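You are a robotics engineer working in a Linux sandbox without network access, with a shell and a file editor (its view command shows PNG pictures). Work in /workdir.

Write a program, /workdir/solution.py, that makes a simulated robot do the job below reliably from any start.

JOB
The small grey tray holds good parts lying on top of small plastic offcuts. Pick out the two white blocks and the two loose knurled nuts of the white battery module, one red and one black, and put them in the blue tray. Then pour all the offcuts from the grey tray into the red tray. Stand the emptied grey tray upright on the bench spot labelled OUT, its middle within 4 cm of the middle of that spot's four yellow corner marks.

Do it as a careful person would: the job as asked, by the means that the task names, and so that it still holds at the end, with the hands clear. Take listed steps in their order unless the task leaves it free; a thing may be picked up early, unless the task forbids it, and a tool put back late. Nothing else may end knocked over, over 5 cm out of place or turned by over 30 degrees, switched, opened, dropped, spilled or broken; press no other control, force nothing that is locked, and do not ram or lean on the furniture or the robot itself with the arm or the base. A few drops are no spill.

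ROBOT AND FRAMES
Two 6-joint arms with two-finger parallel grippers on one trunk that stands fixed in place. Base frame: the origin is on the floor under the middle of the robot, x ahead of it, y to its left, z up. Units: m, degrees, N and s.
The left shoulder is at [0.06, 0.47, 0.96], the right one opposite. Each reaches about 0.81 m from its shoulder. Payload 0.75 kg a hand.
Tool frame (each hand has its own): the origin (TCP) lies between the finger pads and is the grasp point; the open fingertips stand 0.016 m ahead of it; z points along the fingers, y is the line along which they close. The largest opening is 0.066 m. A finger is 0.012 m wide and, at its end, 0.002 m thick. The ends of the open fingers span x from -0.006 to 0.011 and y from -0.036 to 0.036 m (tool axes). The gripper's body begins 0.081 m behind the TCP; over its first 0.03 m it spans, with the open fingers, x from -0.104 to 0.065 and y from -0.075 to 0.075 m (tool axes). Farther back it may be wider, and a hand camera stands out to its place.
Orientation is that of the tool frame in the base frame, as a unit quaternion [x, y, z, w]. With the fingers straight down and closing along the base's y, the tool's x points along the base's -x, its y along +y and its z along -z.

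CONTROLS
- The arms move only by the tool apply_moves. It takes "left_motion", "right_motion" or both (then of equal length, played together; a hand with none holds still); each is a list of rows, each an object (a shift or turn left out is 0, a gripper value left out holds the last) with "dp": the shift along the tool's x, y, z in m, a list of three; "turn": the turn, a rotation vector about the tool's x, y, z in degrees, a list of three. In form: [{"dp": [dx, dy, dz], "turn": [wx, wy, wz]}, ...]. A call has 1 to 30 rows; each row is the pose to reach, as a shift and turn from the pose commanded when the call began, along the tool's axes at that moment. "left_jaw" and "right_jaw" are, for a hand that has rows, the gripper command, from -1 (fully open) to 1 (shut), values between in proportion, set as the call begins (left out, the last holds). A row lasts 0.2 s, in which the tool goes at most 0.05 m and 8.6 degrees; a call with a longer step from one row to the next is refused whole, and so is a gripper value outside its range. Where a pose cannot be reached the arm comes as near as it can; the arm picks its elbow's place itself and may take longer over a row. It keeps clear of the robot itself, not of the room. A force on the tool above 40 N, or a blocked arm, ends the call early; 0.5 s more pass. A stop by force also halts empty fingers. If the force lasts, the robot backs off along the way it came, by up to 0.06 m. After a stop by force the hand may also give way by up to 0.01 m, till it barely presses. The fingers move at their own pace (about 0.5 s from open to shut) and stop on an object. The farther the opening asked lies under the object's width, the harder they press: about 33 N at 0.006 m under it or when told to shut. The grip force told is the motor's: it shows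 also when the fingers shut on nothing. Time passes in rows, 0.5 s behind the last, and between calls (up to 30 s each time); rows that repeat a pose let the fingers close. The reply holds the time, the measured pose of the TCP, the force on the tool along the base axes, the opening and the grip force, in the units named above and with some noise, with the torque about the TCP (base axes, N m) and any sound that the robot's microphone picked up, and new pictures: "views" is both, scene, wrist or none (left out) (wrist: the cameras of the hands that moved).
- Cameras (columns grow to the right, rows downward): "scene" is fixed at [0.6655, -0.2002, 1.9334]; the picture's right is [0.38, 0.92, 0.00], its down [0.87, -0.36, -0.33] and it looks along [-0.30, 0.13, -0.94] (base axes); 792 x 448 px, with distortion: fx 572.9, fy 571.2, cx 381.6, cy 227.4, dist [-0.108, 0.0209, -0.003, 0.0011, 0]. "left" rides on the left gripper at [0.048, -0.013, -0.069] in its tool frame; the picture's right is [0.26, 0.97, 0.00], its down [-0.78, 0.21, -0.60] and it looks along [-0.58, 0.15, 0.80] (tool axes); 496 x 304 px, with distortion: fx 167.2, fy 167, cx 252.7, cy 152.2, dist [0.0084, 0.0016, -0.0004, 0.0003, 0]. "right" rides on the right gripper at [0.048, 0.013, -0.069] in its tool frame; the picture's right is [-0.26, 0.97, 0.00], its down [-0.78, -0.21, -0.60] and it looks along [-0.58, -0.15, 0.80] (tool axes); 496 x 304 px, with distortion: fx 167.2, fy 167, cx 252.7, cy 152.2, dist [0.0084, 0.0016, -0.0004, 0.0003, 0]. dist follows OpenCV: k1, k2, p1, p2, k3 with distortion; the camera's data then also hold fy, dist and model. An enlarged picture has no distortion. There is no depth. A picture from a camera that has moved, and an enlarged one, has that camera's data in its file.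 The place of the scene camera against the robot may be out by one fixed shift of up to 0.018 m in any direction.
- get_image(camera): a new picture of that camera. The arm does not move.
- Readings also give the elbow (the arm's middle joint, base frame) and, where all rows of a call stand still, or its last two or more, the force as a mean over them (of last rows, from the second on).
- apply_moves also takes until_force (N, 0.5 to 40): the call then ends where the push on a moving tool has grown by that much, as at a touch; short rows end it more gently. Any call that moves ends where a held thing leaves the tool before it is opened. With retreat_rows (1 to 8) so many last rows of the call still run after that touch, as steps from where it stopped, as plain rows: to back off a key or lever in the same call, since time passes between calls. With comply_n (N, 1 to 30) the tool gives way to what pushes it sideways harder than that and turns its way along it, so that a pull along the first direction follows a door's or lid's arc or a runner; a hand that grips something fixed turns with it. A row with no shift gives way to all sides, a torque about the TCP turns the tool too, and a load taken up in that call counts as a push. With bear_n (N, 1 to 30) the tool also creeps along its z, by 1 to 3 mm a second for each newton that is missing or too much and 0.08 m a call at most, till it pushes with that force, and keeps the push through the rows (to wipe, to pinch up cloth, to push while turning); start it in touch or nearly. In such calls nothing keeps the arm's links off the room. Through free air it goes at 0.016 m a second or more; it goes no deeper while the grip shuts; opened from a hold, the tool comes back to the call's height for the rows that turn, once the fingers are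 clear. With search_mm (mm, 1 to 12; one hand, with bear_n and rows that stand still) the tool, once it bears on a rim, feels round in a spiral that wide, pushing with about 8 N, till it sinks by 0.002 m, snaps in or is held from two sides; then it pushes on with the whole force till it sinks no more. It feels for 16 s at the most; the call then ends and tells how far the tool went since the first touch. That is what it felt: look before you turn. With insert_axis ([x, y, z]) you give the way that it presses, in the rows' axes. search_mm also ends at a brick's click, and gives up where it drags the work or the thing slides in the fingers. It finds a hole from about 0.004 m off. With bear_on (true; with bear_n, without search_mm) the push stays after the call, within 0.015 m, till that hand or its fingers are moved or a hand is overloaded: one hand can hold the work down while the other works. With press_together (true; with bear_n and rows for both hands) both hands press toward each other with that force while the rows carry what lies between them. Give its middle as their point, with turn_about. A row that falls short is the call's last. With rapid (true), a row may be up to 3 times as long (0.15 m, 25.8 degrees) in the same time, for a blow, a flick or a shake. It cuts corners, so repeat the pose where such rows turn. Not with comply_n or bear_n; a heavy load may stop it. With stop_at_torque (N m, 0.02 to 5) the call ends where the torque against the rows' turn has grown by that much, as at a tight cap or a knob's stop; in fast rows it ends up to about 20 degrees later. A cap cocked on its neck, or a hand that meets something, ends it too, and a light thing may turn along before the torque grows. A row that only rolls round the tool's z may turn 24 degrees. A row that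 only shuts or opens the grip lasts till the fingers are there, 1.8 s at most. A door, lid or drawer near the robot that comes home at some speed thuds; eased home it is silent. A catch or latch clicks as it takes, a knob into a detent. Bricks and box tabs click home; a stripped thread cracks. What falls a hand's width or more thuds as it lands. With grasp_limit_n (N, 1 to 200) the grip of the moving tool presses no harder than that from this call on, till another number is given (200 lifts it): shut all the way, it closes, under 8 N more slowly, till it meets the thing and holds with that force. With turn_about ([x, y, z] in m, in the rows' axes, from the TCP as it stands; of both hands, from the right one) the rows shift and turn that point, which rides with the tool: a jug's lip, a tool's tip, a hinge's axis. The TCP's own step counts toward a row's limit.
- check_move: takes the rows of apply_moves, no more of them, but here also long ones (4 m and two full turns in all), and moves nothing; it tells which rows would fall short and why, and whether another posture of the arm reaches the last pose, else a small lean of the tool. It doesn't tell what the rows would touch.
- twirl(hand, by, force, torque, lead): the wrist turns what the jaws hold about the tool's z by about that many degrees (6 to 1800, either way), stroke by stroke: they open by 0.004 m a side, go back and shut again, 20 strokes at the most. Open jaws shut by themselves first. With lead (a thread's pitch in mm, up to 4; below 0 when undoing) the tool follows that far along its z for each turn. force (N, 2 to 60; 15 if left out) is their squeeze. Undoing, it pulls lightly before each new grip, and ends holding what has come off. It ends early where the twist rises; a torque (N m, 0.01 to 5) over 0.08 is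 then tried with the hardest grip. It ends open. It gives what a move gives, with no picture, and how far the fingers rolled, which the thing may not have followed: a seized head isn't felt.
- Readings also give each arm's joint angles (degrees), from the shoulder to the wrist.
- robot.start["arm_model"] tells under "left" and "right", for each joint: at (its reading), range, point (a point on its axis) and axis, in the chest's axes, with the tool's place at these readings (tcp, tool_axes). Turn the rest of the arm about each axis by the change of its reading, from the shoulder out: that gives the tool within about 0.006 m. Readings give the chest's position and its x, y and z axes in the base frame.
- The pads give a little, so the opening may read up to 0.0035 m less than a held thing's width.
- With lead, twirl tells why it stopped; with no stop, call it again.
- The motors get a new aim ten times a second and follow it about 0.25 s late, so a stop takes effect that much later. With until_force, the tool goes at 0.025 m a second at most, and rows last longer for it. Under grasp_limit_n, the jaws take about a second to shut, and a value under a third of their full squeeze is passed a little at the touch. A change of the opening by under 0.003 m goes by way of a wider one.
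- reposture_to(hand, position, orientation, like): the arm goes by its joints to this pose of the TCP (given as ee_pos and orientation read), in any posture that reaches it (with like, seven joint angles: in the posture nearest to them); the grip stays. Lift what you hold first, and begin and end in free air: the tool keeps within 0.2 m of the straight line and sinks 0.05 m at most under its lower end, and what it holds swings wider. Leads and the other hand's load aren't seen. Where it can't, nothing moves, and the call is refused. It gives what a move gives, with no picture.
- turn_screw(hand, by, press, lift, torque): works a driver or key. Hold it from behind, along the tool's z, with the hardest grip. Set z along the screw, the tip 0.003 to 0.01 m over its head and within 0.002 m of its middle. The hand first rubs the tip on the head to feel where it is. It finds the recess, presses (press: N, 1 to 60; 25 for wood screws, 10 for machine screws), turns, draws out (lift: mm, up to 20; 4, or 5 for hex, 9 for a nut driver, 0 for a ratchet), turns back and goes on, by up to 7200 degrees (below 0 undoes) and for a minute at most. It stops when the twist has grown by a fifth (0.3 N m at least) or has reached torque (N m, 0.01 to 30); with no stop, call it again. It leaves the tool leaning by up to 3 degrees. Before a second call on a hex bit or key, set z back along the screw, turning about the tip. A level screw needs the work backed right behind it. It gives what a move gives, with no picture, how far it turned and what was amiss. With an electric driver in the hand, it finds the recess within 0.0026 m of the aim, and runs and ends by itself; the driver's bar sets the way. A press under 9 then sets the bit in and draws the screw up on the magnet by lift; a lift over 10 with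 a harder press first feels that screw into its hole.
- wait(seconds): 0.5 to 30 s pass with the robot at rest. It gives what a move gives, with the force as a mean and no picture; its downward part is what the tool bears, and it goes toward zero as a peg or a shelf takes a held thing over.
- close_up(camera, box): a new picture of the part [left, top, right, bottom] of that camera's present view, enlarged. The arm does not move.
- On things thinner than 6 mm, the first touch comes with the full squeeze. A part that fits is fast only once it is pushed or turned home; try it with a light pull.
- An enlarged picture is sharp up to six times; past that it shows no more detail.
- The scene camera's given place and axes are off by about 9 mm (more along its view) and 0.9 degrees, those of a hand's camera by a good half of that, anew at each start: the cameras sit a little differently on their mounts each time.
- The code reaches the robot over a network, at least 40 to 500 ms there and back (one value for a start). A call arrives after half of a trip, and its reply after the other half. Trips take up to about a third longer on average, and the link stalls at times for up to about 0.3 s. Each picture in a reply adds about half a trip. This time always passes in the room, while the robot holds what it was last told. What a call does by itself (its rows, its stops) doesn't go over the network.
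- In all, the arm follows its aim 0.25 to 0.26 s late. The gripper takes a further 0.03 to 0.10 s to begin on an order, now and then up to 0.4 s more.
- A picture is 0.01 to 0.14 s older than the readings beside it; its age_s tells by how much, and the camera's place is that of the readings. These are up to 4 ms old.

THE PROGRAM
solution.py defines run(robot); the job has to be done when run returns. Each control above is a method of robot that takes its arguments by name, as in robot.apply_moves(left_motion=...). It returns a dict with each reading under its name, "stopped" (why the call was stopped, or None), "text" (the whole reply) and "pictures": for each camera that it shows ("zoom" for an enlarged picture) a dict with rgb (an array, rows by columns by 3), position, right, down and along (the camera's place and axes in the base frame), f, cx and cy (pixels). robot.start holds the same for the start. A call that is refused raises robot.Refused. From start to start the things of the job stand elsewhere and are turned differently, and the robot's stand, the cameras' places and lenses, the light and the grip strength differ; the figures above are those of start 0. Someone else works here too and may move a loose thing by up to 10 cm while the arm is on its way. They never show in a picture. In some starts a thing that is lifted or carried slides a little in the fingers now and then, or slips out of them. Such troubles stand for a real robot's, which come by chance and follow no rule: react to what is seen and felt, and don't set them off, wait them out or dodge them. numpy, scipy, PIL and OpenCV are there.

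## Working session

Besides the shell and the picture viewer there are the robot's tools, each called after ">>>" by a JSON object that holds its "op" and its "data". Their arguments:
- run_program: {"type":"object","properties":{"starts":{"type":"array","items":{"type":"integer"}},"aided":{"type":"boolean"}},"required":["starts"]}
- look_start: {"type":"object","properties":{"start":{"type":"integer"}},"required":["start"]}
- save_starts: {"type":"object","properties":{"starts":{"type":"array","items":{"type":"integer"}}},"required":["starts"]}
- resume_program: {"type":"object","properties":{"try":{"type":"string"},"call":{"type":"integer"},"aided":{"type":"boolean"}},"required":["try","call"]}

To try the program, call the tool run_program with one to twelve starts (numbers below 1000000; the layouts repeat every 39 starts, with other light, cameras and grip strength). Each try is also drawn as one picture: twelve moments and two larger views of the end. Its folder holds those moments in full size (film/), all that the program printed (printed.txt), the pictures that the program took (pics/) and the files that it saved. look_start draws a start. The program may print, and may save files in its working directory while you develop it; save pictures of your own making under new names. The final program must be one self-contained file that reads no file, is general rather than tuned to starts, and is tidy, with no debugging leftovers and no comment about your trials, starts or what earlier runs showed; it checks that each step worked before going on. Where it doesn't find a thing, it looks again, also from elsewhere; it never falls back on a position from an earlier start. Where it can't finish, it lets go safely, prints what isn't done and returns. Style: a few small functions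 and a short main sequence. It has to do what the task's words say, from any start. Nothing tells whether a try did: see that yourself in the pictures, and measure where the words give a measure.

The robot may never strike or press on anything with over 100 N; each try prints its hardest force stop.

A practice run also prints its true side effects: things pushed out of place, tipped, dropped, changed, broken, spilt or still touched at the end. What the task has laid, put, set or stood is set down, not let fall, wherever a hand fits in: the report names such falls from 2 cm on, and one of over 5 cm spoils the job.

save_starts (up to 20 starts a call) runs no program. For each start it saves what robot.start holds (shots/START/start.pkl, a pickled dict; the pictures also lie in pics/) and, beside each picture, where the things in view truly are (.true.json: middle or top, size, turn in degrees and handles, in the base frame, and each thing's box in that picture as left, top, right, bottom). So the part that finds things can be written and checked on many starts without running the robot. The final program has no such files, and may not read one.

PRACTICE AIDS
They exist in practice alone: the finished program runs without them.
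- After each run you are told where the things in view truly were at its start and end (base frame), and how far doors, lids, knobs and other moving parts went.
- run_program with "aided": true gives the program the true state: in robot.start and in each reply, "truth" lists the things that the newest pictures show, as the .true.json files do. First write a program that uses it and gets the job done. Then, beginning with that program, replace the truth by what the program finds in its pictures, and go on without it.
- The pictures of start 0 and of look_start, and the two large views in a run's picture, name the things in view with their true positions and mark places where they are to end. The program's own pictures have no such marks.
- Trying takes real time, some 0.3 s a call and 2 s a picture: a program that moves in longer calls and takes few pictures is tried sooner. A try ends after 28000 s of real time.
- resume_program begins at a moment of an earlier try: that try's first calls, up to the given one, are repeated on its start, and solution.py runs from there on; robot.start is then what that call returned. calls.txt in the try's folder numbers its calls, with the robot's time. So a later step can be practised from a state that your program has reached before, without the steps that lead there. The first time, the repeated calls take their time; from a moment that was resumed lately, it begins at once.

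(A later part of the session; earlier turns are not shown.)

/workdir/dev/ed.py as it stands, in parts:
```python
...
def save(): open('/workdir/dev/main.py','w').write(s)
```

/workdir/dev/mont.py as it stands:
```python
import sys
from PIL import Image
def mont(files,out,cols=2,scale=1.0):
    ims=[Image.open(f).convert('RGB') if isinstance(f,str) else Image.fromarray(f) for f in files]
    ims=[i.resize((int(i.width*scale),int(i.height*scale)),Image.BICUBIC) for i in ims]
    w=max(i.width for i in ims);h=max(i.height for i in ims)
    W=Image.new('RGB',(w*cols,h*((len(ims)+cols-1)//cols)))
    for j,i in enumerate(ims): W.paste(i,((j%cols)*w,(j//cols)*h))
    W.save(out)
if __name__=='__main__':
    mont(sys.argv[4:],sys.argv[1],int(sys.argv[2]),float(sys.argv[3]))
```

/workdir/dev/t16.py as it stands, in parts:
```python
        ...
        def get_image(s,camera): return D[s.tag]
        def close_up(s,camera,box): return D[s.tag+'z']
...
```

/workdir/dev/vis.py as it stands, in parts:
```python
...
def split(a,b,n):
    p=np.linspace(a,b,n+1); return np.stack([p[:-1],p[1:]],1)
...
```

>>> {"op": "run_program", "data": {"starts": [139,140,141,142,143,144,145,146,147,148,149,150]}}

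```text
start 139: the program ran to its end; ended at 174 s after 122 calls; force stops 0; side effects: none; picture: runs/031_start139/film.png
truly, at the start (base frame, m): spacer block middle [0.42, 0.066, 0.9], turned 90.0 degrees; busbar tray top [0.384, -0.194, 0.884], turned -177.0 degrees; spacer block middle [0.42, 0.135, 0.898], turned 89.0 degrees; knurled terminal nut middle [0.436, 0.098, 0.894], turned 89.0 degrees; knurled terminal nut middle [0.404, 0.099, 0.894], turned 92.0 degrees; scrap tray middle [0.42, 0.1, 0.9], turned 90.0 degrees; reject tray middle [0.411, 0.503, 0.9], turned 113.0 degrees; plastic offcut middle [0.435, 0.075, 0.887], turned 90.0 degrees; plastic offcut middle [0.435, 0.12, 0.887], turned 110.0 degrees; plastic offcut middle [0.405, 0.075, 0.887], turned 130.0 degrees; plastic offcut middle [0.405, 0.12, 0.887], turned 150.0 degrees; outfeed spot top [0.64, 0.13, 0.88], turned 90.0 degrees; busbar tray middle [0.384, -0.194, 0.89], turned -177.0 degrees; sponge middle [0.6, -0.375, 0.896]; knurled terminal nut middle [0.604, 0.4, 0.946], turned -87.0 degrees
truly, at the end (base frame, m): spacer block middle [0.436, -0.157, 0.894], turned 118.0 degrees; busbar tray top [0.384, -0.194, 0.884], turned -177.0 degrees; spacer block middle [0.386, -0.16, 0.893], turned 115.0 degrees; knurled terminal nut middle [0.342, -0.181, 0.891], turned 29.0 degrees; knurled terminal nut middle [0.311, -0.16, 0.891], turned 28.0 degrees; scrap tray middle [0.644, 0.13, 0.9], turned 90.0 degrees; reject tray middle [0.411, 0.503, 0.9], turned 113.0 degrees; plastic offcut middle [0.493, 0.407, 0.887], turned -45.0 degrees; plastic offcut middle [0.435, 0.428, 0.887], turned 170.0 degrees; plastic offcut middle [0.368, 0.416, 0.887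], turned -71.0 degrees; plastic offcut middle [0.39, 0.417, 0.887], turned 160.0 degrees; outfeed spot top [0.64, 0.13, 0.88], turned 90.0 degrees; knurled terminal nut middle [0.596, 0.54, 0.946], turned -87.0 degrees
truly, parts that move: test button slides from 0 (shut) to 3 (open) mm: -0 at the start, -0 to -0 on the way, -0 at the end; probe switch turns from 0 (shut) to 90 (open) degrees: 0 at the start, 0 to 0 on the way, 0 at the end; emergency stop button slides from 0 (shut) to 8 (open) mm: 0 at the start, 0 to 0 on the way, 0 at the end; test range dial turns from 0 (shut) to 90 (open) degrees: 0 at the start, 0 to 0 on the way, 0 at the end; tester power switch turns from 0 (shut) to 90 (open) degrees: 90 at the start, 90 to 90 on the way, 90 at the end; right clamp arm turns from 0 (shut) to 85 (open) degrees: 0 at the start, 0 to 0 on the way, 0 at the end

start 140: the program ran to its end; ended at 204 s after 123 calls; force stops 0; side effects: none; picture: runs/031_start140/film.png
truly, at the start (base frame, m): spacer block middle [0.47, 0.116, 0.9], turned 90.0 degrees; busbar tray top [0.501, -0.113, 0.884], turned -50.0 degrees; spacer block middle [0.47, 0.185, 0.898], turned 89.0 degrees; knurled terminal nut middle [0.486, 0.148, 0.894], turned 89.0 degrees; knurled terminal nut middle [0.454, 0.149, 0.894], turned 92.0 degrees; scrap tray middle [0.47, 0.15, 0.9], turned 90.0 degrees; reject tray middle [0.414, 0.375, 0.9], turned 94.0 degrees; plastic offcut middle [0.485, 0.125, 0.887], turned 90.0 degrees; plastic offcut middle [0.485, 0.17, 0.887], turned 110.0 degrees; plastic offcut middle [0.455, 0.125, 0.887], turned 130.0 degrees; plastic offcut middle [0.455, 0.17, 0.887], turned 150.0 degrees; outfeed spot top [0.69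, 0.18, 0.88], turned 90.0 degrees; knurled terminal nut middle [0.654, 0.45, 0.946], turned -87.0 degrees
truly, at the end (base frame, m): spacer block middle [0.508, -0.063, 0.894], turned 131.0 degrees; busbar tray top [0.501, -0.113, 0.884], turned -50.0 degrees; spacer block middle [0.483, -0.104, 0.893], turned 129.0 degrees; knurled terminal nut middle [0.457, -0.059, 0.891], turned 43.0 degrees; knurled terminal nut middle [0.487, -0.025, 0.891], turned 51.0 degrees; scrap tray middle [0.691, 0.175, 0.9], turned 81.0 degrees; reject tray middle [0.414, 0.375, 0.9], turned 94.0 degrees; plastic offcut middle [0.469, 0.428, 0.891], turned -152.0 degrees; plastic offcut middle [0.419, 0.412, 0.887], turned -47.0 degrees; plastic offcut middle [0.47, 0.44, 0.887], turned 159.0 degrees; plastic offcut middle [0.356, 0.392, 0.887], turned 171.0 degrees; outfeed spot top [0.69, 0.18, 0.88], turned 90.0 degrees
truly, parts that move: test button slides from 0 (shut) to 3 (open) mm: -0 at the start, -0 to -0 on the way, -0 at the end; probe switch turns from 0 (shut) to 90 (open) degrees: 0 at the start, 0 to 0 on the way, 0 at the end; right clamp arm turns from 0 (shut) to 85 (open) degrees: 0 at the start, 0 to 0 on the way, 0 at the end

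start 141: the program ran to its end; ended at 189 s after 119 calls; force stops 0; side effects: spacer tipped; picture: runs/031_start141/film.png
truly, at the start (base frame, m): spacer block middle [0.37, 0.066, 0.9], turned 90.0 degrees; busbar tray top [0.41, -0.181, 0.884], turned -65.0 degrees; spacer block middle [0.37, 0.135, 0.898], turned 89.0 degrees; knurled terminal nut middle [0.386, 0.098, 0.894], turned 89.0 degrees; knurled terminal nut middle [0.354, 0.099, 0.894], turned 92.0 degrees; scrap tray middle [0.37, 0.1, 0.9], turned 90.0 degrees; reject tray middle [0.326, 0.393, 0.9], turned -74.0 degrees; plastic offcut middle [0.385, 0.075, 0.887], turned 90.0 degrees; plastic offcut middle [0.385, 0.12, 0.887], turned 110.0 degrees; plastic offcut middle [0.355, 0.075, 0.887], turned 130.0 degrees; plastic offcut middle [0.355, 0.12, 0.887], turned 150.0 degrees; outfeed spot top [0.59, 0.13, 0.88], turned 90.0 degrees; sponge middle [0.55, -0.375, 0.896]; knurled terminal nut middle [0.554, 0.4, 0.946], turned -87.0 degrees; busbar tray middle [0.41, -0.181, 0.89], turned -65.0 degrees
truly, at the end (base frame, m): spacer block middle [0.414, -0.138, 0.894], turned 121.0 degrees; busbar tray top [0.41, -0.181, 0.884], turned -65.0 degrees; spacer block middle [0.39, -0.185, 0.904], turned -79.0 degrees; knurled terminal nut middle [0.359, -0.128, 0.891], turned 37.0 degrees; knurled terminal nut middle [0.421, -0.09, 0.891], turned 33.0 degrees; scrap tray middle [0.585, 0.129, 0.9], turned 91.0 degrees; reject tray middle [0.326, 0.393, 0.9], turned -74.0 degrees; plastic offcut middle [0.375, -0.022, 0.883], turned -98.0 degrees; plastic offcut middle [0.306, 0.328, 0.895], turned 18.0 degrees; plastic offcut middle [0.306, 0.128, 0.883],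 turned -59.0 degrees; plastic offcut middle [0.379, 0.327, 0.887], turned 151.0 degrees; outfeed spot top [0.59, 0.13, 0.88], turned 90.0 degrees; knurled terminal nut middle [0.546, 0.54, 0.946], turned -87.0 degrees; battery module middle [0.55, 0.47, 0.913], turned -87.0 degrees; knurled terminal nut middle [0.554, 0.4, 0.946], turned -87.0 degrees
truly, parts that move: test button slides from 0 (shut) to 3 (open) mm: -0 at the start, -0 to -0 on the way, -0 at the end; probe switch turns from 0 (shut) to 90 (open) degrees: 0 at the start, 0 to 0 on the way, 0 at the end; test range dial turns from 0 (shut) to 90 (open) degrees: 0 at the start, 0 to 0 on the way, 0 at the end

start 142: the program ran to its end; ended at 209 s after 122 calls; force stops 0; side effects: none; picture: runs/031_start142/film.png
truly, at the start (base frame, m): spacer block middle [0.42, 0.066, 0.9], turned 90.0 degrees; busbar tray top [0.421, -0.207, 0.884], turned 168.0 degrees; spacer block middle [0.42, 0.135, 0.898], turned 89.0 degrees; knurled terminal nut middle [0.436, 0.098, 0.894], turned 89.0 degrees; knurled terminal nut middle [0.404, 0.099, 0.894], turned 92.0 degrees; scrap tray middle [0.42, 0.1, 0.9], turned 90.0 degrees; reject tray middle [0.402, 0.375, 0.9], turned 120.0 degrees; plastic offcut middle [0.435, 0.075, 0.887], turned 90.0 degrees; plastic offcut middle [0.435, 0.12, 0.887], turned 110.0 degrees; plastic offcut middle [0.405, 0.075, 0.887], turned 130.0 degrees; plastic offcut middle [0.405, 0.12, 0.887], turned 150.0 degrees; outfeed spot top [0.64, 0.13, 0.88], turned 90.0 degrees; busbar tray middle [0.421, -0.207, 0.89], turned 168.0 degrees; sponge middle [0.6, -0.375, 0.896]
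truly, at the end (base frame, m): spacer block middle [0.44, -0.175, 0.894], turned 121.0 degrees; busbar tray top [0.421, -0.207, 0.884], turned 168.0 degrees; spacer block middle [0.401, -0.191, 0.893], turned 114.0 degrees; knurled terminal nut middle [0.361, -0.192, 0.891], turned 30.0 degrees; knurled terminal nut middle [0.357, -0.145, 0.891], turned -167.0 degrees; scrap tray middle [0.637, 0.134, 0.9], turned 80.0 degrees; reject tray middle [0.402, 0.375, 0.9], turned 120.0 degrees; plastic offcut middle [0.416, 0.392, 0.891], turned 131.0 degrees; plastic offcut middle [0.41, 0.277, 0.887], turned -152.0 degrees; plastic offcut middle [0.402, 0.429, 0.887], turned -124.0 degrees; plastic offcut middle [0.374, 0.339, 0.895], turned -140.0 degrees; outfeed spot top [0.64, 0.13, 0.88], turned 90.0 degrees; knurled terminal nut middle [0.596, 0.54, 0.946], turned -87.0 degrees
truly, parts that move: test button slides from 0 (shut) to 3 (open) mm: -0 at the start, -0 to -0 on the way, -0 at the end; probe switch turns from 0 (shut) to 90 (open) degrees: 0 at the start, 0 to 0 on the way, 0 at the end; test range dial turns from 0 (shut) to 90 (open) degrees: 0 at the start, 0 to 0 on the way, 0 at the end; emergency stop button slides from 0 (shut) to 8 (open) mm: 0 at the start, 0 to 0 on the way, 0 at the end

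start 143: the program ran to its end; ended at 177 s after 119 calls; force stops 0; side effects: none; picture: runs/031_start143/film.png
truly, at the start (base frame, m): spacer block middle [0.42, 0.066, 0.9], turned 90.0 degrees; busbar tray top [0.424, -0.137, 0.884], turned 177.0 degrees; spacer block middle [0.42, 0.135, 0.898], turned 89.0 degrees; knurled terminal nut middle [0.436, 0.098, 0.894], turned 89.0 degrees; knurled terminal nut middle [0.404, 0.099, 0.894], turned 92.0 degrees; scrap tray middle [0.42, 0.1, 0.9], turned 90.0 degrees; reject tray middle [0.396, 0.396, 0.9], turned 124.0 degrees; plastic offcut middle [0.435, 0.075, 0.887], turned 90.0 degrees; plastic offcut middle [0.435, 0.12, 0.887], turned 110.0 degrees; plastic offcut middle [0.405, 0.075, 0.887], turned 130.0 degrees; plastic offcut middle [0.405, 0.12, 0.887], turned 150.0 degrees; outfeed spot top [0.64, 0.13, 0.88], turned 90.0 degrees; sponge middle [0.6, -0.375, 0.896]; knurled terminal nut middle [0.604, 0.4, 0.946], turned -87.0 degrees
truly, at the end (base frame, m): spacer block middle [0.44, -0.101, 0.894], turned 132.0 degrees; busbar tray top [0.424, -0.137, 0.884], turned 177.0 degrees; spacer block middle [0.4, -0.121, 0.893], turned 117.0 degrees; knurled terminal nut middle [0.359, -0.135, 0.891], turned 31.0 degrees; knurled terminal nut middle [0.351, -0.088, 0.891], turned 24.0 degrees; scrap tray middle [0.641, 0.125, 0.9], turned 90.0 degrees; reject tray middle [0.396, 0.396, 0.9], turned 124.0 degrees; plastic offcut middle [0.375, 0.309, 0.887], turned 159.0 degrees; plastic offcut middle [0.346, 0.423, 0.887], turned -15.0 degrees; plastic offcut middle [0.366, 0.408, 0.891], turned -37.0 degrees; plastic offcut middle [0.412, 0.365, 0.895], turned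 -36.0 degrees; outfeed spot top [0.64, 0.13, 0.88], turned 90.0 degrees
truly, parts that move: test button slides from 0 (shut) to 3 (open) mm: -0 at the start, -0 to -0 on the way, -0 at the end; probe switch turns from 0 (shut) to 90 (open) degrees: 0 at the start, 0 to 0 on the way, 0 at the end; test range dial turns from 0 (shut) to 90 (open) degrees: 0 at the start, 0 to 0 on the way, 0 at the end; right clamp arm turns from 0 (shut) to 85 (open) degrees: 0 at the start, 0 to 0 on the way, 0 at the end

start 144: the program ran to its end; ended at 174 s after 119 calls; force stops 0; side effects: none; picture: runs/031_start144/film.png
truly, at the start (base frame, m): spacer block middle [0.37, 0.116, 0.9], turned 90.0 degrees; busbar tray top [0.348, -0.084, 0.884], turned 7.0 degrees; spacer block middle [0.37, 0.185, 0.898], turned 89.0 degrees; knurled terminal nut middle [0.386, 0.148, 0.894], turned 89.0 degrees; knurled terminal nut middle [0.354, 0.149, 0.894], turned 92.0 degrees; scrap tray middle [0.37, 0.15, 0.9], turned 90.0 degrees; reject tray middle [0.336, 0.441, 0.9], turned -99.0 degrees; plastic offcut middle [0.385, 0.125, 0.887], turned 90.0 degrees; plastic offcut middle [0.385, 0.17, 0.887], turned 110.0 degrees; plastic offcut middle [0.355, 0.125, 0.887], turned 130.0 degrees; plastic offcut middle [0.355, 0.17, 0.887], turned 150.0 degrees; outfeed spot top [0.59, 0.18, 0.88], turned 90.0 degrees; knurled terminal nut middle [0.554, 0.45, 0.946], turned -87.0 degrees; sponge middle [0.55, -0.325, 0.896]; battery module middle [0.55, 0.52, 0.913], turned -87.0 degrees
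truly, at the end (base frame, m): spacer block middle [0.4, -0.036, 0.894], turned 123.0 degrees; busbar tray top [0.348, -0.084, 0.884], turned 7.0 degrees; spacer block middle [0.353, -0.044, 0.893], turned 117.0 degrees; knurled terminal nut middle [0.307, -0.056, 0.891], turned 25.0 degrees; knurled terminal nut middle [0.269, -0.043, 0.891], turned 28.0 degrees; scrap tray middle [0.59, 0.177, 0.9], turned 89.0 degrees; reject tray middle [0.336, 0.441, 0.9], turned -99.0 degrees; plastic offcut middle [0.407, 0.492, 0.887], turned 164.0 degrees; plastic offcut middle [0.331, 0.492, 0.887], turned 67.0 degrees; plastic offcut middle [0.294, 0.547, 0.887], turned 88.0 degrees; plastic offcut middle [0.385, 0.498, 0.887], turned -13.0 degrees; outfeed spot top [0.59, 0.18, 0.88], turned 90.0 degrees; knurled terminal nut middle [0.546, 0.59, 0.946], turned -87.0 degrees; battery module middle [0.55, 0.52, 0.913], turned -87.0 degrees; knurled terminal nut middle [0.554, 0.45, 0.946], turned -87.0 degrees
truly, parts that move: test button slides from 0 (shut) to 3 (open) mm: -0 at the start, -0 to -0 on the way, -0 at the end; emergency stop button slides from 0 (shut) to 8 (open) mm: 0 at the start, 0 to 0 on the way, 0 at the end; probe switch turns from 0 (shut) to 90 (open) degrees: 0 at the start, 0 to 0 on the way, 0 at the end; test range dial turns from 0 (shut) to 90 (open) degrees: 0 at the start, 0 to 0 on the way, 0 at the end; right clamp arm turns from 0 (shut) to 85 (open) degrees: 0 at the start, 0 to 0 on the way, 0 at the end

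start 145: the program ran to its end; ended at 169 s after 118 calls; force stops 0; side effects: none; picture: runs/031_start145/film.png
truly, at the start (base frame, m): spacer block middle [0.42, -0.234, 0.9], turned 90.0 degrees; busbar tray top [0.478, -0.408, 0.884], turned 49.0 degrees; spacer block middle [0.42, -0.165, 0.898], turned 89.0 degrees; knurled terminal nut middle [0.436, -0.202, 0.894], turned 89.0 degrees; knurled terminal nut middle [0.404, -0.201, 0.894], turned 92.0 degrees; scrap tray middle [0.42, -0.2, 0.9], turned 90.0 degrees; reject tray middle [0.372, 0.104, 0.9], turned 89.0 degrees; plastic offcut middle [0.435, -0.225, 0.887], turned 90.0 degrees; plastic offcut middle [0.435, -0.18, 0.887], turned 110.0 degrees; plastic offcut middle [0.405, -0.225, 0.887], turned 130.0 degrees; plastic offcut middle [0.405, -0.18, 0.887], turned 150.0 degrees; outfeed spot top [0.64, -0.17, 0.88], turned 90.0 degrees; busbar tray middle [0.478, -0.408, 0.89], turned 49.0 degrees; marker pen middle [0.549, 0.65, 0.889], turned 92.0 degrees; knurled terminal nut middle [0.596, 0.24, 0.946], turned -87.0 degrees
truly, at the end (base frame, m): spacer block middle [0.526, -0.36, 0.894], turned 16.0 degrees; busbar tray top [0.478, -0.408, 0.884], turned 49.0 degrees; spacer block middle [0.507, -0.324, 0.893], turned 18.0 degrees; knurled terminal nut middle [0.482, -0.377, 0.891], turned 96.0 degrees; knurled terminal nut middle [0.441, -0.401, 0.891], turned 101.0 degrees; scrap tray middle [0.648, -0.167, 0.9], turned 89.0 degrees; reject tray middle [0.372, 0.104, 0.9], turned 89.0 degrees; plastic offcut middle [0.42, 0.186, 0.887], turned -137.0 degrees; plastic offcut middle [0.387, 0.146, 0.887], turned -20.0 degrees; plastic offcut middle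 [0.361, 0.078, 0.891], turned 125.0 degrees; plastic offcut middle [0.38, 0.084, 0.887], turned -107.0 degrees; outfeed spot top [0.64, -0.17, 0.88], turned 90.0 degrees; marker pen middle [0.549, 0.65, 0.889], turned 92.0 degrees; busbar tray middle [0.478, -0.408, 0.89], turned 49.0 degrees; sponge middle [0.6, -0.675, 0.896]
truly, parts that move: test button slides from 0 (shut) to 3 (open) mm: -0 at the start, -0 to -0 on the way, -0 at the end; probe switch turns from 0 (shut) to 90 (open) degrees: 0 at the start, 0 to 0 on the way, 0 at the end; emergency stop button slides from 0 (shut) to 8 (open) mm: 0 at the start, 0 to 0 on the way, 0 at the end; test range dial turns from 0 (shut) to 90 (open) degrees: 0 at the start, 0 to 0 on the way, 0 at the end

start 146: the program ran to its end; ended at 198 s after 115 calls; force stops 0; side effects: none; picture: runs/031_start146/film.png
truly, at the start (base frame, m): spacer block middle [0.47, 0.116, 0.9], turned 90.0 degrees; busbar tray top [0.547, -0.138, 0.884], turned -90.0 degrees; spacer block middle [0.47, 0.185, 0.898], turned 89.0 degrees; knurled terminal nut middle [0.486, 0.148, 0.894], turned 89.0 degrees; knurled terminal nut middle [0.454, 0.149, 0.894], turned 92.0 degrees; scrap tray middle [0.47, 0.15, 0.9], turned 90.0 degrees; reject tray middle [0.478, 0.387, 0.9], turned -79.0 degrees; plastic offcut middle [0.485, 0.125, 0.887], turned 90.0 degrees; plastic offcut middle [0.485, 0.17, 0.887], turned 110.0 degrees; plastic offcut middle [0.455, 0.125, 0.887], turned 130.0 degrees; plastic offcut middle [0.455, 0.17, 0.887], turned 150.0 degrees; outfeed spot top [0.69, 0.18, 0.88], turned 90.0 degrees
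truly, at the end (base frame, m): spacer block middle [0.585, -0.062, 0.894], turned 134.0 degrees; busbar tray top [0.548, -0.139, 0.884], turned -90.0 degrees; spacer block middle [0.555, -0.097, 0.893], turned 131.0 degrees; knurled terminal nut middle [0.516, -0.107, 0.891], turned 42.0 degrees; knurled terminal nut middle [0.518, -0.071, 0.891], turned 38.0 degrees; scrap tray middle [0.699, 0.18, 0.9], turned 80.0 degrees; reject tray middle [0.478, 0.387, 0.9], turned -80.0 degrees; plastic offcut middle [0.397, 0.479, 0.887], turned -106.0 degrees; plastic offcut middle [0.474, 0.444, 0.887], turned -95.0 degrees; plastic offcut middle [0.485, 0.505, 0.887], turned 63.0 degrees; plastic offcut middle [0.494, 0.455, 0.887], turned -67.0 degrees; outfeed spot top [0.69, 0.18, 0.88], turned 90.0 degrees; knurled terminal nut middle [0.646, 0.59, 0.946], turned -87.0 degrees
truly, parts that move: test button slides from 0 (shut) to 3 (open) mm: -0 at the start, -0 to -0 on the way, -0 at the end; probe switch turns from 0 (shut) to 90 (open) degrees: 0 at the start, 0 to 0 on the way, 0 at the end; test range dial turns from 0 (shut) to 90 (open) degrees: 0 at the start, 0 to 0 on the way, 0 at the end; right clamp arm turns from 0 (shut) to 85 (open) degrees: 0 at the start, 0 to 0 on the way, 0 at the end; emergency stop button slides from 0 (shut) to 8 (open) mm: 0 at the start, 0 to 0 on the way, 0 at the end

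start 147: the program ran to its end; ended at 188 s after 121 calls; force stops 0; side effects: none; picture: runs/031_start147/film.png
truly, at the start (base frame, m): spacer block middle [0.42, 0.066, 0.9], turned 90.0 degrees; busbar tray top [0.385, -0.223, 0.884], turned -51.0 degrees; spacer block middle [0.42, 0.135, 0.898], turned 89.0 degrees; knurled terminal nut middle [0.436, 0.098, 0.894], turned 89.0 degrees; knurled terminal nut middle [0.404, 0.099, 0.894], turned 92.0 degrees; scrap tray middle [0.42, 0.1, 0.9], turned 90.0 degrees; reject tray middle [0.401, 0.469, 0.9], turned -82.0 degrees; plastic offcut middle [0.435, 0.075, 0.887], turned 90.0 degrees; plastic offcut middle [0.435, 0.12, 0.887], turned 110.0 degrees; plastic offcut middle [0.405, 0.075, 0.887], turned 130.0 degrees; plastic offcut middle [0.405, 0.12, 0.887], turned 150.0 degrees; outfeed spot top [0.64, 0.13, 0.88], turned 90.0 degrees; busbar tray middle [0.385, -0.223, 0.89], turned -51.0 degrees; knurled terminal nut middle [0.604, 0.4, 0.946], turned -87.0 degrees; sponge middle [0.6, -0.375, 0.896]; battery module middle [0.6, 0.47, 0.913], turned -87.0 degrees
truly, at the end (base frame, m): spacer block middle [0.4, -0.176, 0.894], turned 120.0 degrees; busbar tray top [0.386, -0.223, 0.884], turned -51.0 degrees; spacer block middle [0.358, -0.214, 0.893], turned 114.0 degrees; knurled terminal nut middle [0.335, -0.166, 0.891], turned 26.0 degrees; knurled terminal nut middle [0.374, -0.135, 0.891], turned 28.0 degrees; scrap tray middle [0.639, 0.134, 0.9], turned 90.0 degrees; reject tray middle [0.401, 0.469, 0.9], turned -82.0 degrees; plastic offcut middle [0.471, 0.372, 0.887], turned 34.0 degrees; plastic offcut middle [0.403, 0.419, 0.887], turned -174.0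 degrees; plastic offcut middle [0.38, 0.409, 0.887], turned -177.0 degrees; plastic offcut middle [0.403, 0.347, 0.887], turned -86.0 degrees; outfeed spot top [0.64, 0.13, 0.88], turned 90.0 degrees; knurled terminal nut middle [0.596, 0.54, 0.946], turned -87.0 degrees
truly, parts that move: test button slides from 0 (shut) to 3 (open) mm: -0 at the start, -0 to -0 on the way, -0 at the end; probe switch turns from 0 (shut) to 90 (open) degrees: 0 at the start, 0 to 0 on the way, 0 at the end; test range dial turns from 0 (shut) to 90 (open) degrees: 0 at the start, 0 to 0 on the way, 0 at the end

start 148: the program ran to its end; ended at 168 s after 114 calls; force stops 0; side effects: none; picture: runs/031_start148/film.png
truly, at the start (base frame, m): spacer block middle [0.42, 0.066, 0.9], turned 90.0 degrees; busbar tray top [0.37, -0.097, 0.884], turned 98.0 degrees; spacer block middle [0.42, 0.135, 0.898], turned 89.0 degrees; knurled terminal nut middle [0.436, 0.098, 0.894], turned 89.0 degrees; knurled terminal nut middle [0.404, 0.099, 0.894], turned 92.0 degrees; scrap tray middle [0.42, 0.1, 0.9], turned 90.0 degrees; reject tray middle [0.392, 0.352, 0.9], turned 119.0 degrees; plastic offcut middle [0.435, 0.075, 0.887], turned 90.0 degrees; plastic offcut middle [0.435, 0.12, 0.887], turned 110.0 degrees; plastic offcut middle [0.405, 0.075, 0.887], turned 130.0 degrees; plastic offcut middle [0.405, 0.12, 0.887], turned 150.0 degrees; outfeed spot top [0.64, 0.13, 0.88], turned 90.0 degrees; sponge middle [0.6, -0.375, 0.896]; busbar tray middle [0.37, -0.097, 0.89], turned 98.0 degrees; knurled terminal nut middle [0.604, 0.4, 0.946], turned -87.0 degrees; battery module middle [0.571, -0.214, 0.913], turned 58.0 degrees
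truly, at the end (base frame, m): spacer block middle [0.392, -0.043, 0.894], turned 123.0 degrees; busbar tray top [0.37, -0.097, 0.884], turned 98.0 degrees; spacer block middle [0.364, -0.075, 0.893], turned 121.0 degrees; knurled terminal nut middle [0.322, -0.046, 0.891], turned 33.0 degrees; knurled terminal nut middle [0.348, -0.016, 0.891], turned 32.0 degrees; scrap tray middle [0.638, 0.119, 0.9], turned 92.0 degrees; reject tray middle [0.392, 0.352, 0.9], turned 119.0 degrees; plastic offcut middle [0.391, 0.336, 0.887], turned 100.0 degrees; plastic offcut middle [0.427, 0.326, 0.887], turned -142.0 degrees; plastic offcut middle [0.349, 0.299, 0.887], turned -98.0 degrees; plastic offcut middle [0.475, 0.316, 0.887], turned 84.0 degrees; outfeed spot top [0.64, 0.13, 0.88], turned 90.0 degrees
truly, parts that move: test button slides from 0 (shut) to 3 (open) mm: -0 at the start, -0 to -0 on the way, -0 at the end; probe switch turns from 0 (shut) to 90 (open) degrees: 0 at the start, 0 to 0 on the way, 0 at the end; emergency stop button slides from 0 (shut) to 8 (open) mm: 0 at the start, 0 to 0 on the way, 0 at the end; right clamp arm turns from 0 (shut) to 85 (open) degrees: 0 at the start, 0 to 0 on the way, 0 at the end; test range dial turns from 0 (shut) to 90 (open) degrees: 0 at the start, 0 to 0 on the way, 0 at the end; tester power switch turns from 0 (shut) to 90 (open) degrees: 90 at the start, 90 to 90 on the way, 90 at the end

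start 149: the program ran to its end; ended at 190 s after 118 calls; force stops 0; side effects: none; picture: runs/031_start149/film.png
truly, at the start (base frame, m): spacer block middle [0.37, 0.116, 0.9], turned 90.0 degrees; busbar tray top [0.36, -0.108, 0.884], turned -16.0 degrees; spacer block middle [0.37, 0.185, 0.898], turned 89.0 degrees; knurled terminal nut middle [0.386, 0.148, 0.894], turned 89.0 degrees; knurled terminal nut middle [0.354, 0.149, 0.894], turned 92.0 degrees; scrap tray middle [0.37, 0.15, 0.9], turned 90.0 degrees; reject tray middle [0.388, 0.469, 0.9], turned -98.0 degrees; plastic offcut middle [0.385, 0.125, 0.887], turned 90.0 degrees; plastic offcut middle [0.385, 0.17, 0.887], turned 110.0 degrees; plastic offcut middle [0.355, 0.125, 0.887], turned 130.0 degrees; plastic offcut middle [0.355, 0.17, 0.887], turned 150.0 degrees; outfeed spot top [0.59, 0.18, 0.88], turned 90.0 degrees; knurled terminal nut middle [0.554, 0.45, 0.946], turned -87.0 degrees; sponge middle [0.55, -0.325, 0.896]; battery module middle [0.55, 0.52, 0.913], turned -87.0 degrees
truly, at the end (base frame, m): spacer block middle [0.373, -0.075, 0.894], turned 124.0 degrees; busbar tray top [0.36, -0.108, 0.884], turned -16.0 degrees; spacer block middle [0.289, -0.094, 0.893], turned 111.0 degrees; knurled terminal nut middle [0.337, -0.107, 0.891], turned 38.0 degrees; knurled terminal nut middle [0.293, -0.042, 0.891], turned 27.0 degrees; scrap tray middle [0.59, 0.177, 0.9], turned 91.0 degrees; reject tray middle [0.388, 0.469, 0.9], turned -98.0 degrees; plastic offcut middle [0.388, 0.404, 0.893], turned 99.0 degrees; plastic offcut middle [0.365, 0.442, 0.891], turned -153.0 degrees; plastic offcut middle [0.349, 0.352, 0.887], turned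 -32.0 degrees; outfeed spot top [0.59, 0.18, 0.88], turned 90.0 degrees; knurled terminal nut middle [0.546, 0.59, 0.946], turned -87.0 degrees; battery module middle [0.55, 0.52, 0.913], turned -87.0 degrees; knurled terminal nut middle [0.554, 0.45, 0.946], turned -87.0 degrees
truly, parts that move: test button slides from 0 (shut) to 3 (open) mm: -0 at the start, -0 to -0 on the way, -0 at the end; probe switch turns from 0 (shut) to 90 (open) degrees: 0 at the start, 0 to 0 on the way, 0 at the end; emergency stop button slides from 0 (shut) to 8 (open) mm: 0 at the start, 0 to 0 on the way, 0 at the end; reset button slides from 0 (shut) to 3 (open) mm: -0 at the start, -0 to -0 on the way, -0 at the end; test range dial turns from 0 (shut) to 90 (open) degrees: 0 at the start, 0 to 0 on the way, 0 at the end

start 150: the program ran to its end; ended at 219 s after 122 calls; force stops 0; side effects: none; picture: runs/031_start150/film.png
truly, at the start (base frame, m): spacer block middle [0.37, 0.066, 0.9], turned 90.0 degrees; busbar tray top [0.357, -0.136, 0.884], turned 121.0 degrees; spacer block middle [0.37, 0.135, 0.898], turned 89.0 degrees; knurled terminal nut middle [0.386, 0.098, 0.894], turned 89.0 degrees; knurled terminal nut middle [0.354, 0.099, 0.894], turned 92.0 degrees; scrap tray middle [0.37, 0.1, 0.9], turned 90.0 degrees; reject tray middle [0.342, 0.441, 0.9], turned -1.0 degrees; plastic offcut middle [0.385, 0.075, 0.887], turned 90.0 degrees; plastic offcut middle [0.385, 0.12, 0.887], turned 110.0 degrees; plastic offcut middle [0.355, 0.075, 0.887], turned 130.0 degrees; plastic offcut middle [0.355, 0.12, 0.887], turned 150.0 degrees; outfeed spot top [0.59, 0.13, 0.88], turned 90.0 degrees; sponge middle [0.55,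 -0.375, 0.896]; knurled terminal nut middle [0.554, 0.4, 0.946], turned -87.0 degrees; busbar tray middle [0.357, -0.136, 0.89], turned 121.0 degrees
truly, at the end (base frame, m): spacer block middle [0.369, -0.08, 0.894], turned 119.0 degrees; busbar tray top [0.357, -0.136, 0.884], turned 121.0 degrees; spacer block middle [0.314, -0.108, 0.893], turned 113.0 degrees; knurled terminal nut middle [0.305, -0.063, 0.891], turned 28.0 degrees; knurled terminal nut middle [0.367, -0.136, 0.891], turned 29.0 degrees; scrap tray middle [0.59, 0.127, 0.9], turned 91.0 degrees; reject tray middle [0.342, 0.441, 0.9], turned -1.0 degrees; plastic offcut middle [0.344, 0.393, 0.887], turned 133.0 degrees; plastic offcut middle [0.362, 0.43, 0.887], turned 32.0 degrees; plastic offcut middle [0.374, 0.469, 0.887], turned 179.0 degrees; plastic offcut middle [0.33, 0.483, 0.887], turned -160.0 degrees; outfeed spot top [0.59, 0.13, 0.88], turned 90.0 degrees; knurled terminal nut middle [0.546, 0.54, 0.946], turned -87.0 degrees; battery module middle [0.55, 0.47, 0.913], turned -87.0 degrees; knurled terminal nut middle [0.554, 0.4, 0.946], turned -87.0 degrees
truly, parts that move: test button slides from 0 (shut) to 3 (open) mm: -0 at the start, -0 to -0 on the way, -0 at the end; probe switch turns from 0 (shut) to 90 (open) degrees: 0 at the start, 0 to 0 on the way, 0 at the end; emergency stop button slides from 0 (shut) to 8 (open) mm: 0 at the start, 0 to 0 on the way, 0 at the end; tester power switch turns from 0 (shut) to 90 (open) degrees: 90 at the start, 90 to 90 on the way, 90 at the end; test range dial turns from 0 (shut) to 90 (open) degrees: 0 at the start, 0 to 0 on the way, 0 at the end; right clamp arm turns from 0 (shut) to 85 (open) degrees: 0 at the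 start, 0 to 0 on the way, 0 at the end; reset button slides from 0 (shut) to 3 (open) mm: -0 at the start, -0 to -0 on the way, -0 at the end
```

View /workdir/runs/031_start141/film.png

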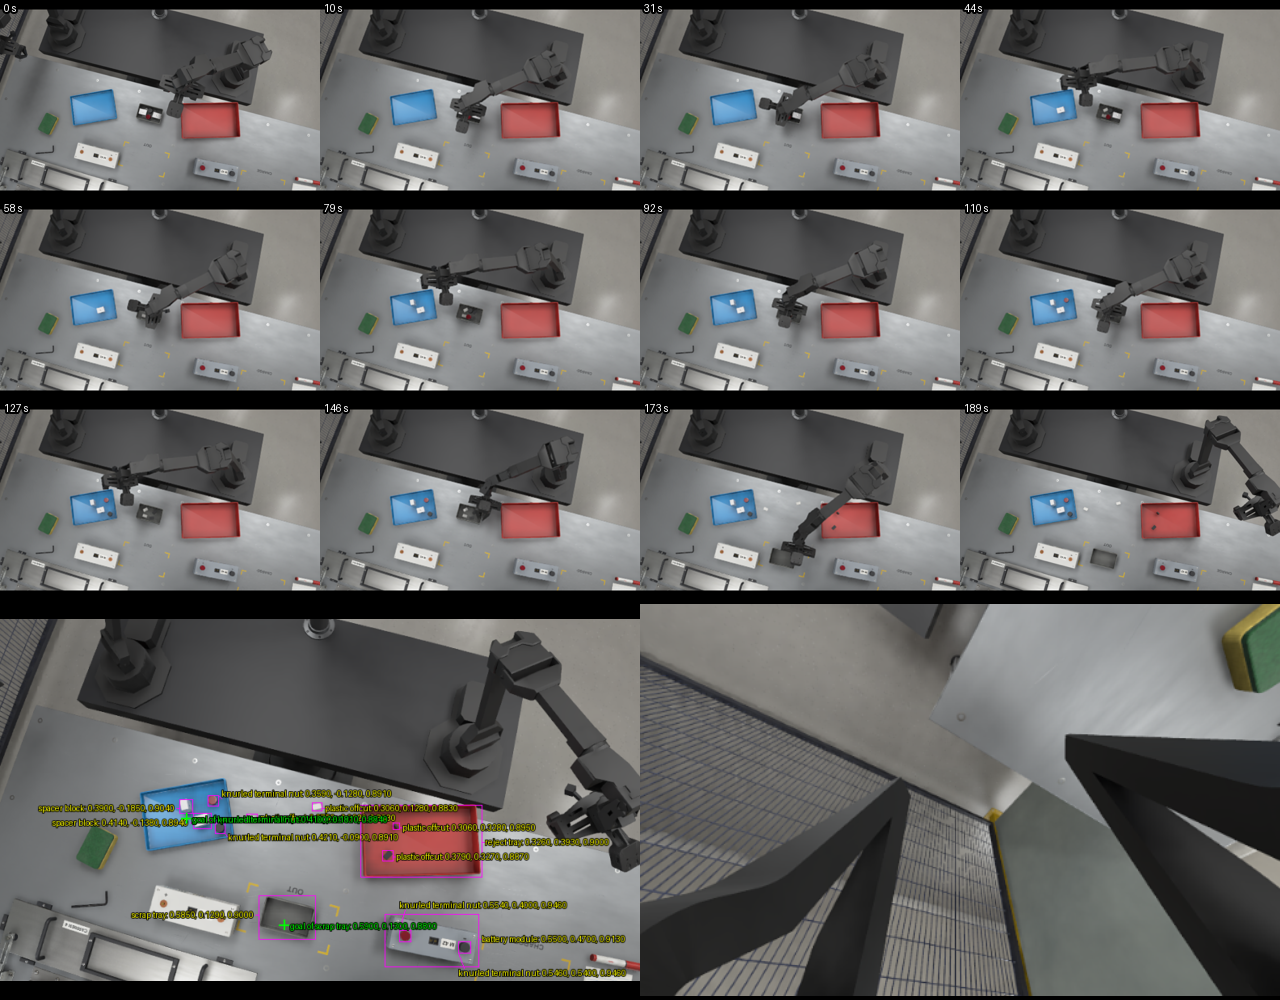

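```bash
cd /workdir; ls runs/031_start141/film runs/031_start149/film | tr '\n' ' '; ls runs/031_start141/pics | grep png | tr '\n' ' '; echo; tail -32 runs/031_start141/calls.txt | cut -c1-200; python - <<'EOF'
from PIL import Image
import glob
f=sorted(glob.glob('/workdir/runs/031_start149/film/*'))[-1]; im=Image.open(f); print(im.size)
im.resize((im.width*2,im.height*2),Image.BICUBIC).crop((500,100,1500,700)).save('/workdir/dev/a.png')
EOF
```

```text
runs/031_start141/film: 00_0s.png 01_10s.png 02_31s.png 03_44s.png 04_58s.png 05_79s.png 06_92s.png 07_110s.png 08_127s.png 09_146s.png 10_173s.png 11_189s.png  runs/031_start149/film: 00_0s.png 01_17s.png 02_29s.png 03_45s.png 04_62s.png 05_77s.png 06_88s.png 07_106s.png 08_126s.png 09_152s.png 10_162s.png 11_190s.png 000_left.png 000_right.png 000_scene.png 003_scene.png 005_left.png 008_left.png 010_left.png 013_left.png 014_zoom.png 016_left.png 017_zoom.png 021_zoom.png 028_zoom.png 036_left.png 037_zoom.png 039_left.png 040_zoom.png 043_zoom.png 050_zoom.png 053_left.png 055_zoom.png 063_left.png 064_zoom.png 066_left.png 067_zoom.png 070_zoom.png 077_zoom.png 085_left.png 086_zoom.png 088_left.png 089_zoom.png 092_zoom.png 099_zoom.png 106_left.png 107_zoom.png 110_left.png 113_left.png 114_zoom.png 116_zoom.png 122_scene.png 136_left.png 137_zoom.png 141_zoom.png 
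88 127.7 s get_image
89 128.1 s close_up
90 132.3 s apply_moves
91 133.8 s apply_moves
92 134.0 s get_image
93 138.2 s apply_moves
94 138.3 s get_image
95 138.8 s close_up
96 144.4 s apply_moves
97 144.6 s close_up
98 146.0 s apply_moves
99 147.1 s apply_moves
100 148.3 s apply_moves
101 152.1 s apply_moves
102 152.2 s get_image
103 156.5 s apply_moves
104 159.8 s apply_moves
105 162.1 s apply_moves
106 165.9 s apply_moves
107 169.2 s apply_moves
108 173.2 s apply_moves
109 174.2 s apply_moves
110 175.3 s apply_moves
111 176.6 s apply_moves
112 177.8 s apply_moves
113 179.9 s apply_moves
114 180.1 s get_image
115 180.7 s close_up
116 184.8 s apply_moves
117 187.3 s apply_moves
118 187.5 s close_up
119 188.9 s apply_moves
(640, 400)
```

View /workdir/dev/a.png

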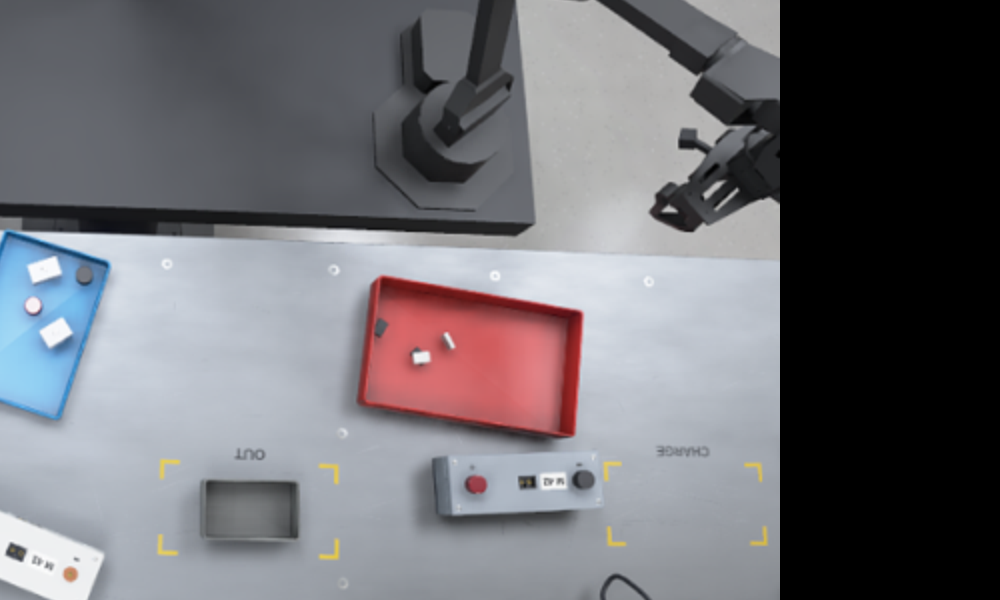

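```bash
cd /workdir; cat > dev/peek.py <<'EOF'
import numpy as np
def run(robot):
    s = robot.start
    print({k: s[k] for k in ("clock", "left_ee_pos", "left_orientation", "left_width", "left_joint angles")}, [l for l in s["text"].split("\n") if "heard" in l or "reach" in l])
    robot.get_image(camera="left")
    robot.close_up(camera="scene", box=[330, 150, 630, 330])
EOF
cp dev/peek.py solution.py
```

```text
(no output)
```

>>> {"op": "resume_program", "data": {"try": "031_start141", "call": 103, "aided": true}}

```text
start 141: the program ran to its end; ended at 157 s after 2 calls; force stops 0; side effects: spacer tipped; scrap tray tipped; scrap tray is still touched; picture: runs/032_start141/film.png
truly, at the start (base frame, m): spacer block middle [0.37, 0.066, 0.9], turned 90.0 degrees; busbar tray top [0.41, -0.181, 0.884], turned -65.0 degrees; spacer block middle [0.37, 0.135, 0.898], turned 89.0 degrees; knurled terminal nut middle [0.386, 0.098, 0.894], turned 89.0 degrees; knurled terminal nut middle [0.354, 0.099, 0.894], turned 92.0 degrees; scrap tray middle [0.37, 0.1, 0.9], turned 90.0 degrees; reject tray middle [0.326, 0.393, 0.9], turned -74.0 degrees; plastic offcut middle [0.385, 0.075, 0.887], turned 90.0 degrees; plastic offcut middle [0.385, 0.12, 0.887], turned 110.0 degrees; plastic offcut middle [0.355, 0.075, 0.887], turned 130.0 degrees; plastic offcut middle [0.355, 0.12, 0.887], turned 150.0 degrees; outfeed spot top [0.59, 0.13, 0.88], turned 90.0 degrees; sponge middle [0.55, -0.375, 0.896]; knurled terminal nut middle [0.554, 0.4, 0.946], turned -87.0 degrees; busbar tray middle [0.41, -0.181, 0.89], turned -65.0 degrees
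truly, at the end (base frame, m): spacer block middle [0.414, -0.138, 0.894], turned 121.0 degrees; busbar tray top [0.41, -0.181, 0.884], turned -65.0 degrees; spacer block middle [0.39, -0.185, 0.904], turned -79.0 degrees; knurled terminal nut middle [0.359, -0.128, 0.891], turned 37.0 degrees; knurled terminal nut middle [0.421, -0.09, 0.891], turned 33.0 degrees; scrap tray middle [0.346, 0.41, 1.001], turned 23.0 degrees; reject tray middle [0.326, 0.393, 0.9], turned -74.0 degrees; plastic offcut middle [0.375, -0.022, 0.883], turned -98.0 degrees; plastic offcut middle [0.342, 0.414, 0.953], turned 23.0 degrees; plastic offcut middle [0.306, 0.128, 0.883], turned -59.0 degrees; outfeed spot top [0.59, 0.13, 0.88], turned 90.0 degrees; knurled terminal nut middle [0.554, 0.4, 0.946], turned -87.0 degrees; battery module middle [0.55, 0.47, 0.913], turned -87.0 degrees; knurled terminal nut middle [0.546, 0.54, 0.946], turned -87.0 degrees; probe switch middle [0.72, 0.365, 0.93], turned to 0.0 degrees (shut 0.0, open 90.0); test button middle [0.726, 0.307, 0.93], slid to -0.0 (shut 0.0, open 0.003)
truly, parts that move: test button slides from 0 (shut) to 3 (open) mm: -0 at the start, -0 to -0 on the way, -0 at the end; probe switch turns from 0 (shut) to 90 (open) degrees: 0 at the start, 0 to 0 on the way, 0 at the end; emergency stop button slides from 0 (shut) to 8 (open) mm: 0 at the start, 0 to 0 on the way, 0 at the end; test range dial turns from 0 (shut) to 90 (open) degrees: 0 at the start, 0 to 0 on the way, 0 at the end
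{'clock': 156.5, 'left_ee_pos': [0.3585, 0.4074, 1.0522], 'left_orientation': [0.474, 0.663, 0.404, 0.415], 'left_width': 0.002, 'left_joint angles': [39.2, -36.6, 0.0, 149.8, -85.7, 44.7, 24.1]} []
```

>>> {"op": "resume_program", "data": {"try": "031_start141", "call": 104, "aided": true}}

```text
start 141: the program ran to its end; ended at 160 s after 2 calls; force stops 0; side effects: spacer tipped; scrap tray tipped; scrap tray is still touched; picture: runs/033_start141/film.png
truly, at the start (base frame, m): spacer block middle [0.37, 0.066, 0.9], turned 90.0 degrees; busbar tray top [0.41, -0.181, 0.884], turned -65.0 degrees; spacer block middle [0.37, 0.135, 0.898], turned 89.0 degrees; knurled terminal nut middle [0.386, 0.098, 0.894], turned 89.0 degrees; knurled terminal nut middle [0.354, 0.099, 0.894], turned 92.0 degrees; scrap tray middle [0.37, 0.1, 0.9], turned 90.0 degrees; reject tray middle [0.326, 0.393, 0.9], turned -74.0 degrees; plastic offcut middle [0.385, 0.075, 0.887], turned 90.0 degrees; plastic offcut middle [0.385, 0.12, 0.887], turned 110.0 degrees; plastic offcut middle [0.355, 0.075, 0.887], turned 130.0 degrees; plastic offcut middle [0.355, 0.12, 0.887], turned 150.0 degrees; outfeed spot top [0.59, 0.13, 0.88], turned 90.0 degrees; sponge middle [0.55, -0.375, 0.896]; knurled terminal nut middle [0.554, 0.4, 0.946], turned -87.0 degrees; busbar tray middle [0.41, -0.181, 0.89], turned -65.0 degrees
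truly, at the end (base frame, m): spacer block middle [0.414, -0.138, 0.894], turned 121.0 degrees; busbar tray top [0.41, -0.181, 0.884], turned -65.0 degrees; spacer block middle [0.39, -0.185, 0.904], turned -79.0 degrees; knurled terminal nut middle [0.359, -0.128, 0.891], turned 37.0 degrees; knurled terminal nut middle [0.421, -0.09, 0.891], turned 33.0 degrees; scrap tray middle [0.347, 0.344, 1.041], turned -84.0 degrees; reject tray middle [0.326, 0.393, 0.9], turned -74.0 degrees; plastic offcut middle [0.375, -0.022, 0.883], turned -98.0 degrees; plastic offcut middle [0.306, 0.128, 0.883], turned -59.0 degrees; plastic offcut middle [0.344, 0.344, 0.887], turned -85.0 degrees; outfeed spot top [0.59, 0.13, 0.88], turned 90.0 degrees; knurled terminal nut middle [0.554, 0.4, 0.946], turned -87.0 degrees; battery module middle [0.55, 0.47, 0.913], turned -87.0 degrees; knurled terminal nut middle [0.546, 0.54, 0.946], turned -87.0 degrees; test button middle [0.726, 0.307, 0.93], slid to -0.0 (shut 0.0, open 0.003); probe switch middle [0.72, 0.365, 0.93], turned to 0.0 degrees (shut 0.0, open 90.0)
truly, parts that move: probe switch turns from 0 (shut) to 90 (open) degrees: 0 at the start, 0 to 0 on the way, 0 at the end; test button slides from 0 (shut) to 3 (open) mm: -0 at the start, -0 to -0 on the way, -0 at the end
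{'clock': 159.6, 'left_ee_pos': [0.3498, 0.298, 1.044], 'left_orientation': [0.667, 0.243, 0.693, 0.125], 'left_width': 0.002, 'left_joint angles': [65.7, -7.2, 0.0, 144.3, -100.5, 79.8, -12.0]} []
```

```bash
cd /workdir/runs/031_start141/pics; python /workdir/dev/mont.py /workdir/dev/a.png 3 0.85 043_zoom.png 050_zoom.png 053_left.png 055_zoom.png 114_zoom.png 116_zoom.png; python - <<'EOF'
from PIL import Image
a=Image.open('/workdir/dev/a.png'); s=Image.open('122_scene.png').crop((200,150,620,330)).resize((840,360),Image.BICUBIC); l=Image.open(sorted(__import__('glob').glob('/workdir/runs/032_start141/pics/*left.png'))[-1]).resize((421,258))
W=Image.new('RGB',(a.width,a.height+360)); W.paste(a,(0,0)); W.paste(s,(0,a.height)); W.paste(l,(842,a.height)); W.save('/workdir/dev/a.png')
EOF
sed -n 36,50p ../calls.txt | tr '\n' ';'
```

```text
36 52.6 s close_up;37 54.1 s apply_moves;38 55.1 s apply_moves;39 56.4 s apply_moves;40 57.7 s apply_moves;41 61.5 s apply_moves;42 61.6 s close_up;43 65.7 s apply_moves;44 65.9 s get_image;45 70.3 s apply_moves;46 70.5 s close_up;47 71.8 s apply_moves;48 72.8 s apply_moves;49 74.1 s apply_moves;50 75.2 s apply_moves;
```

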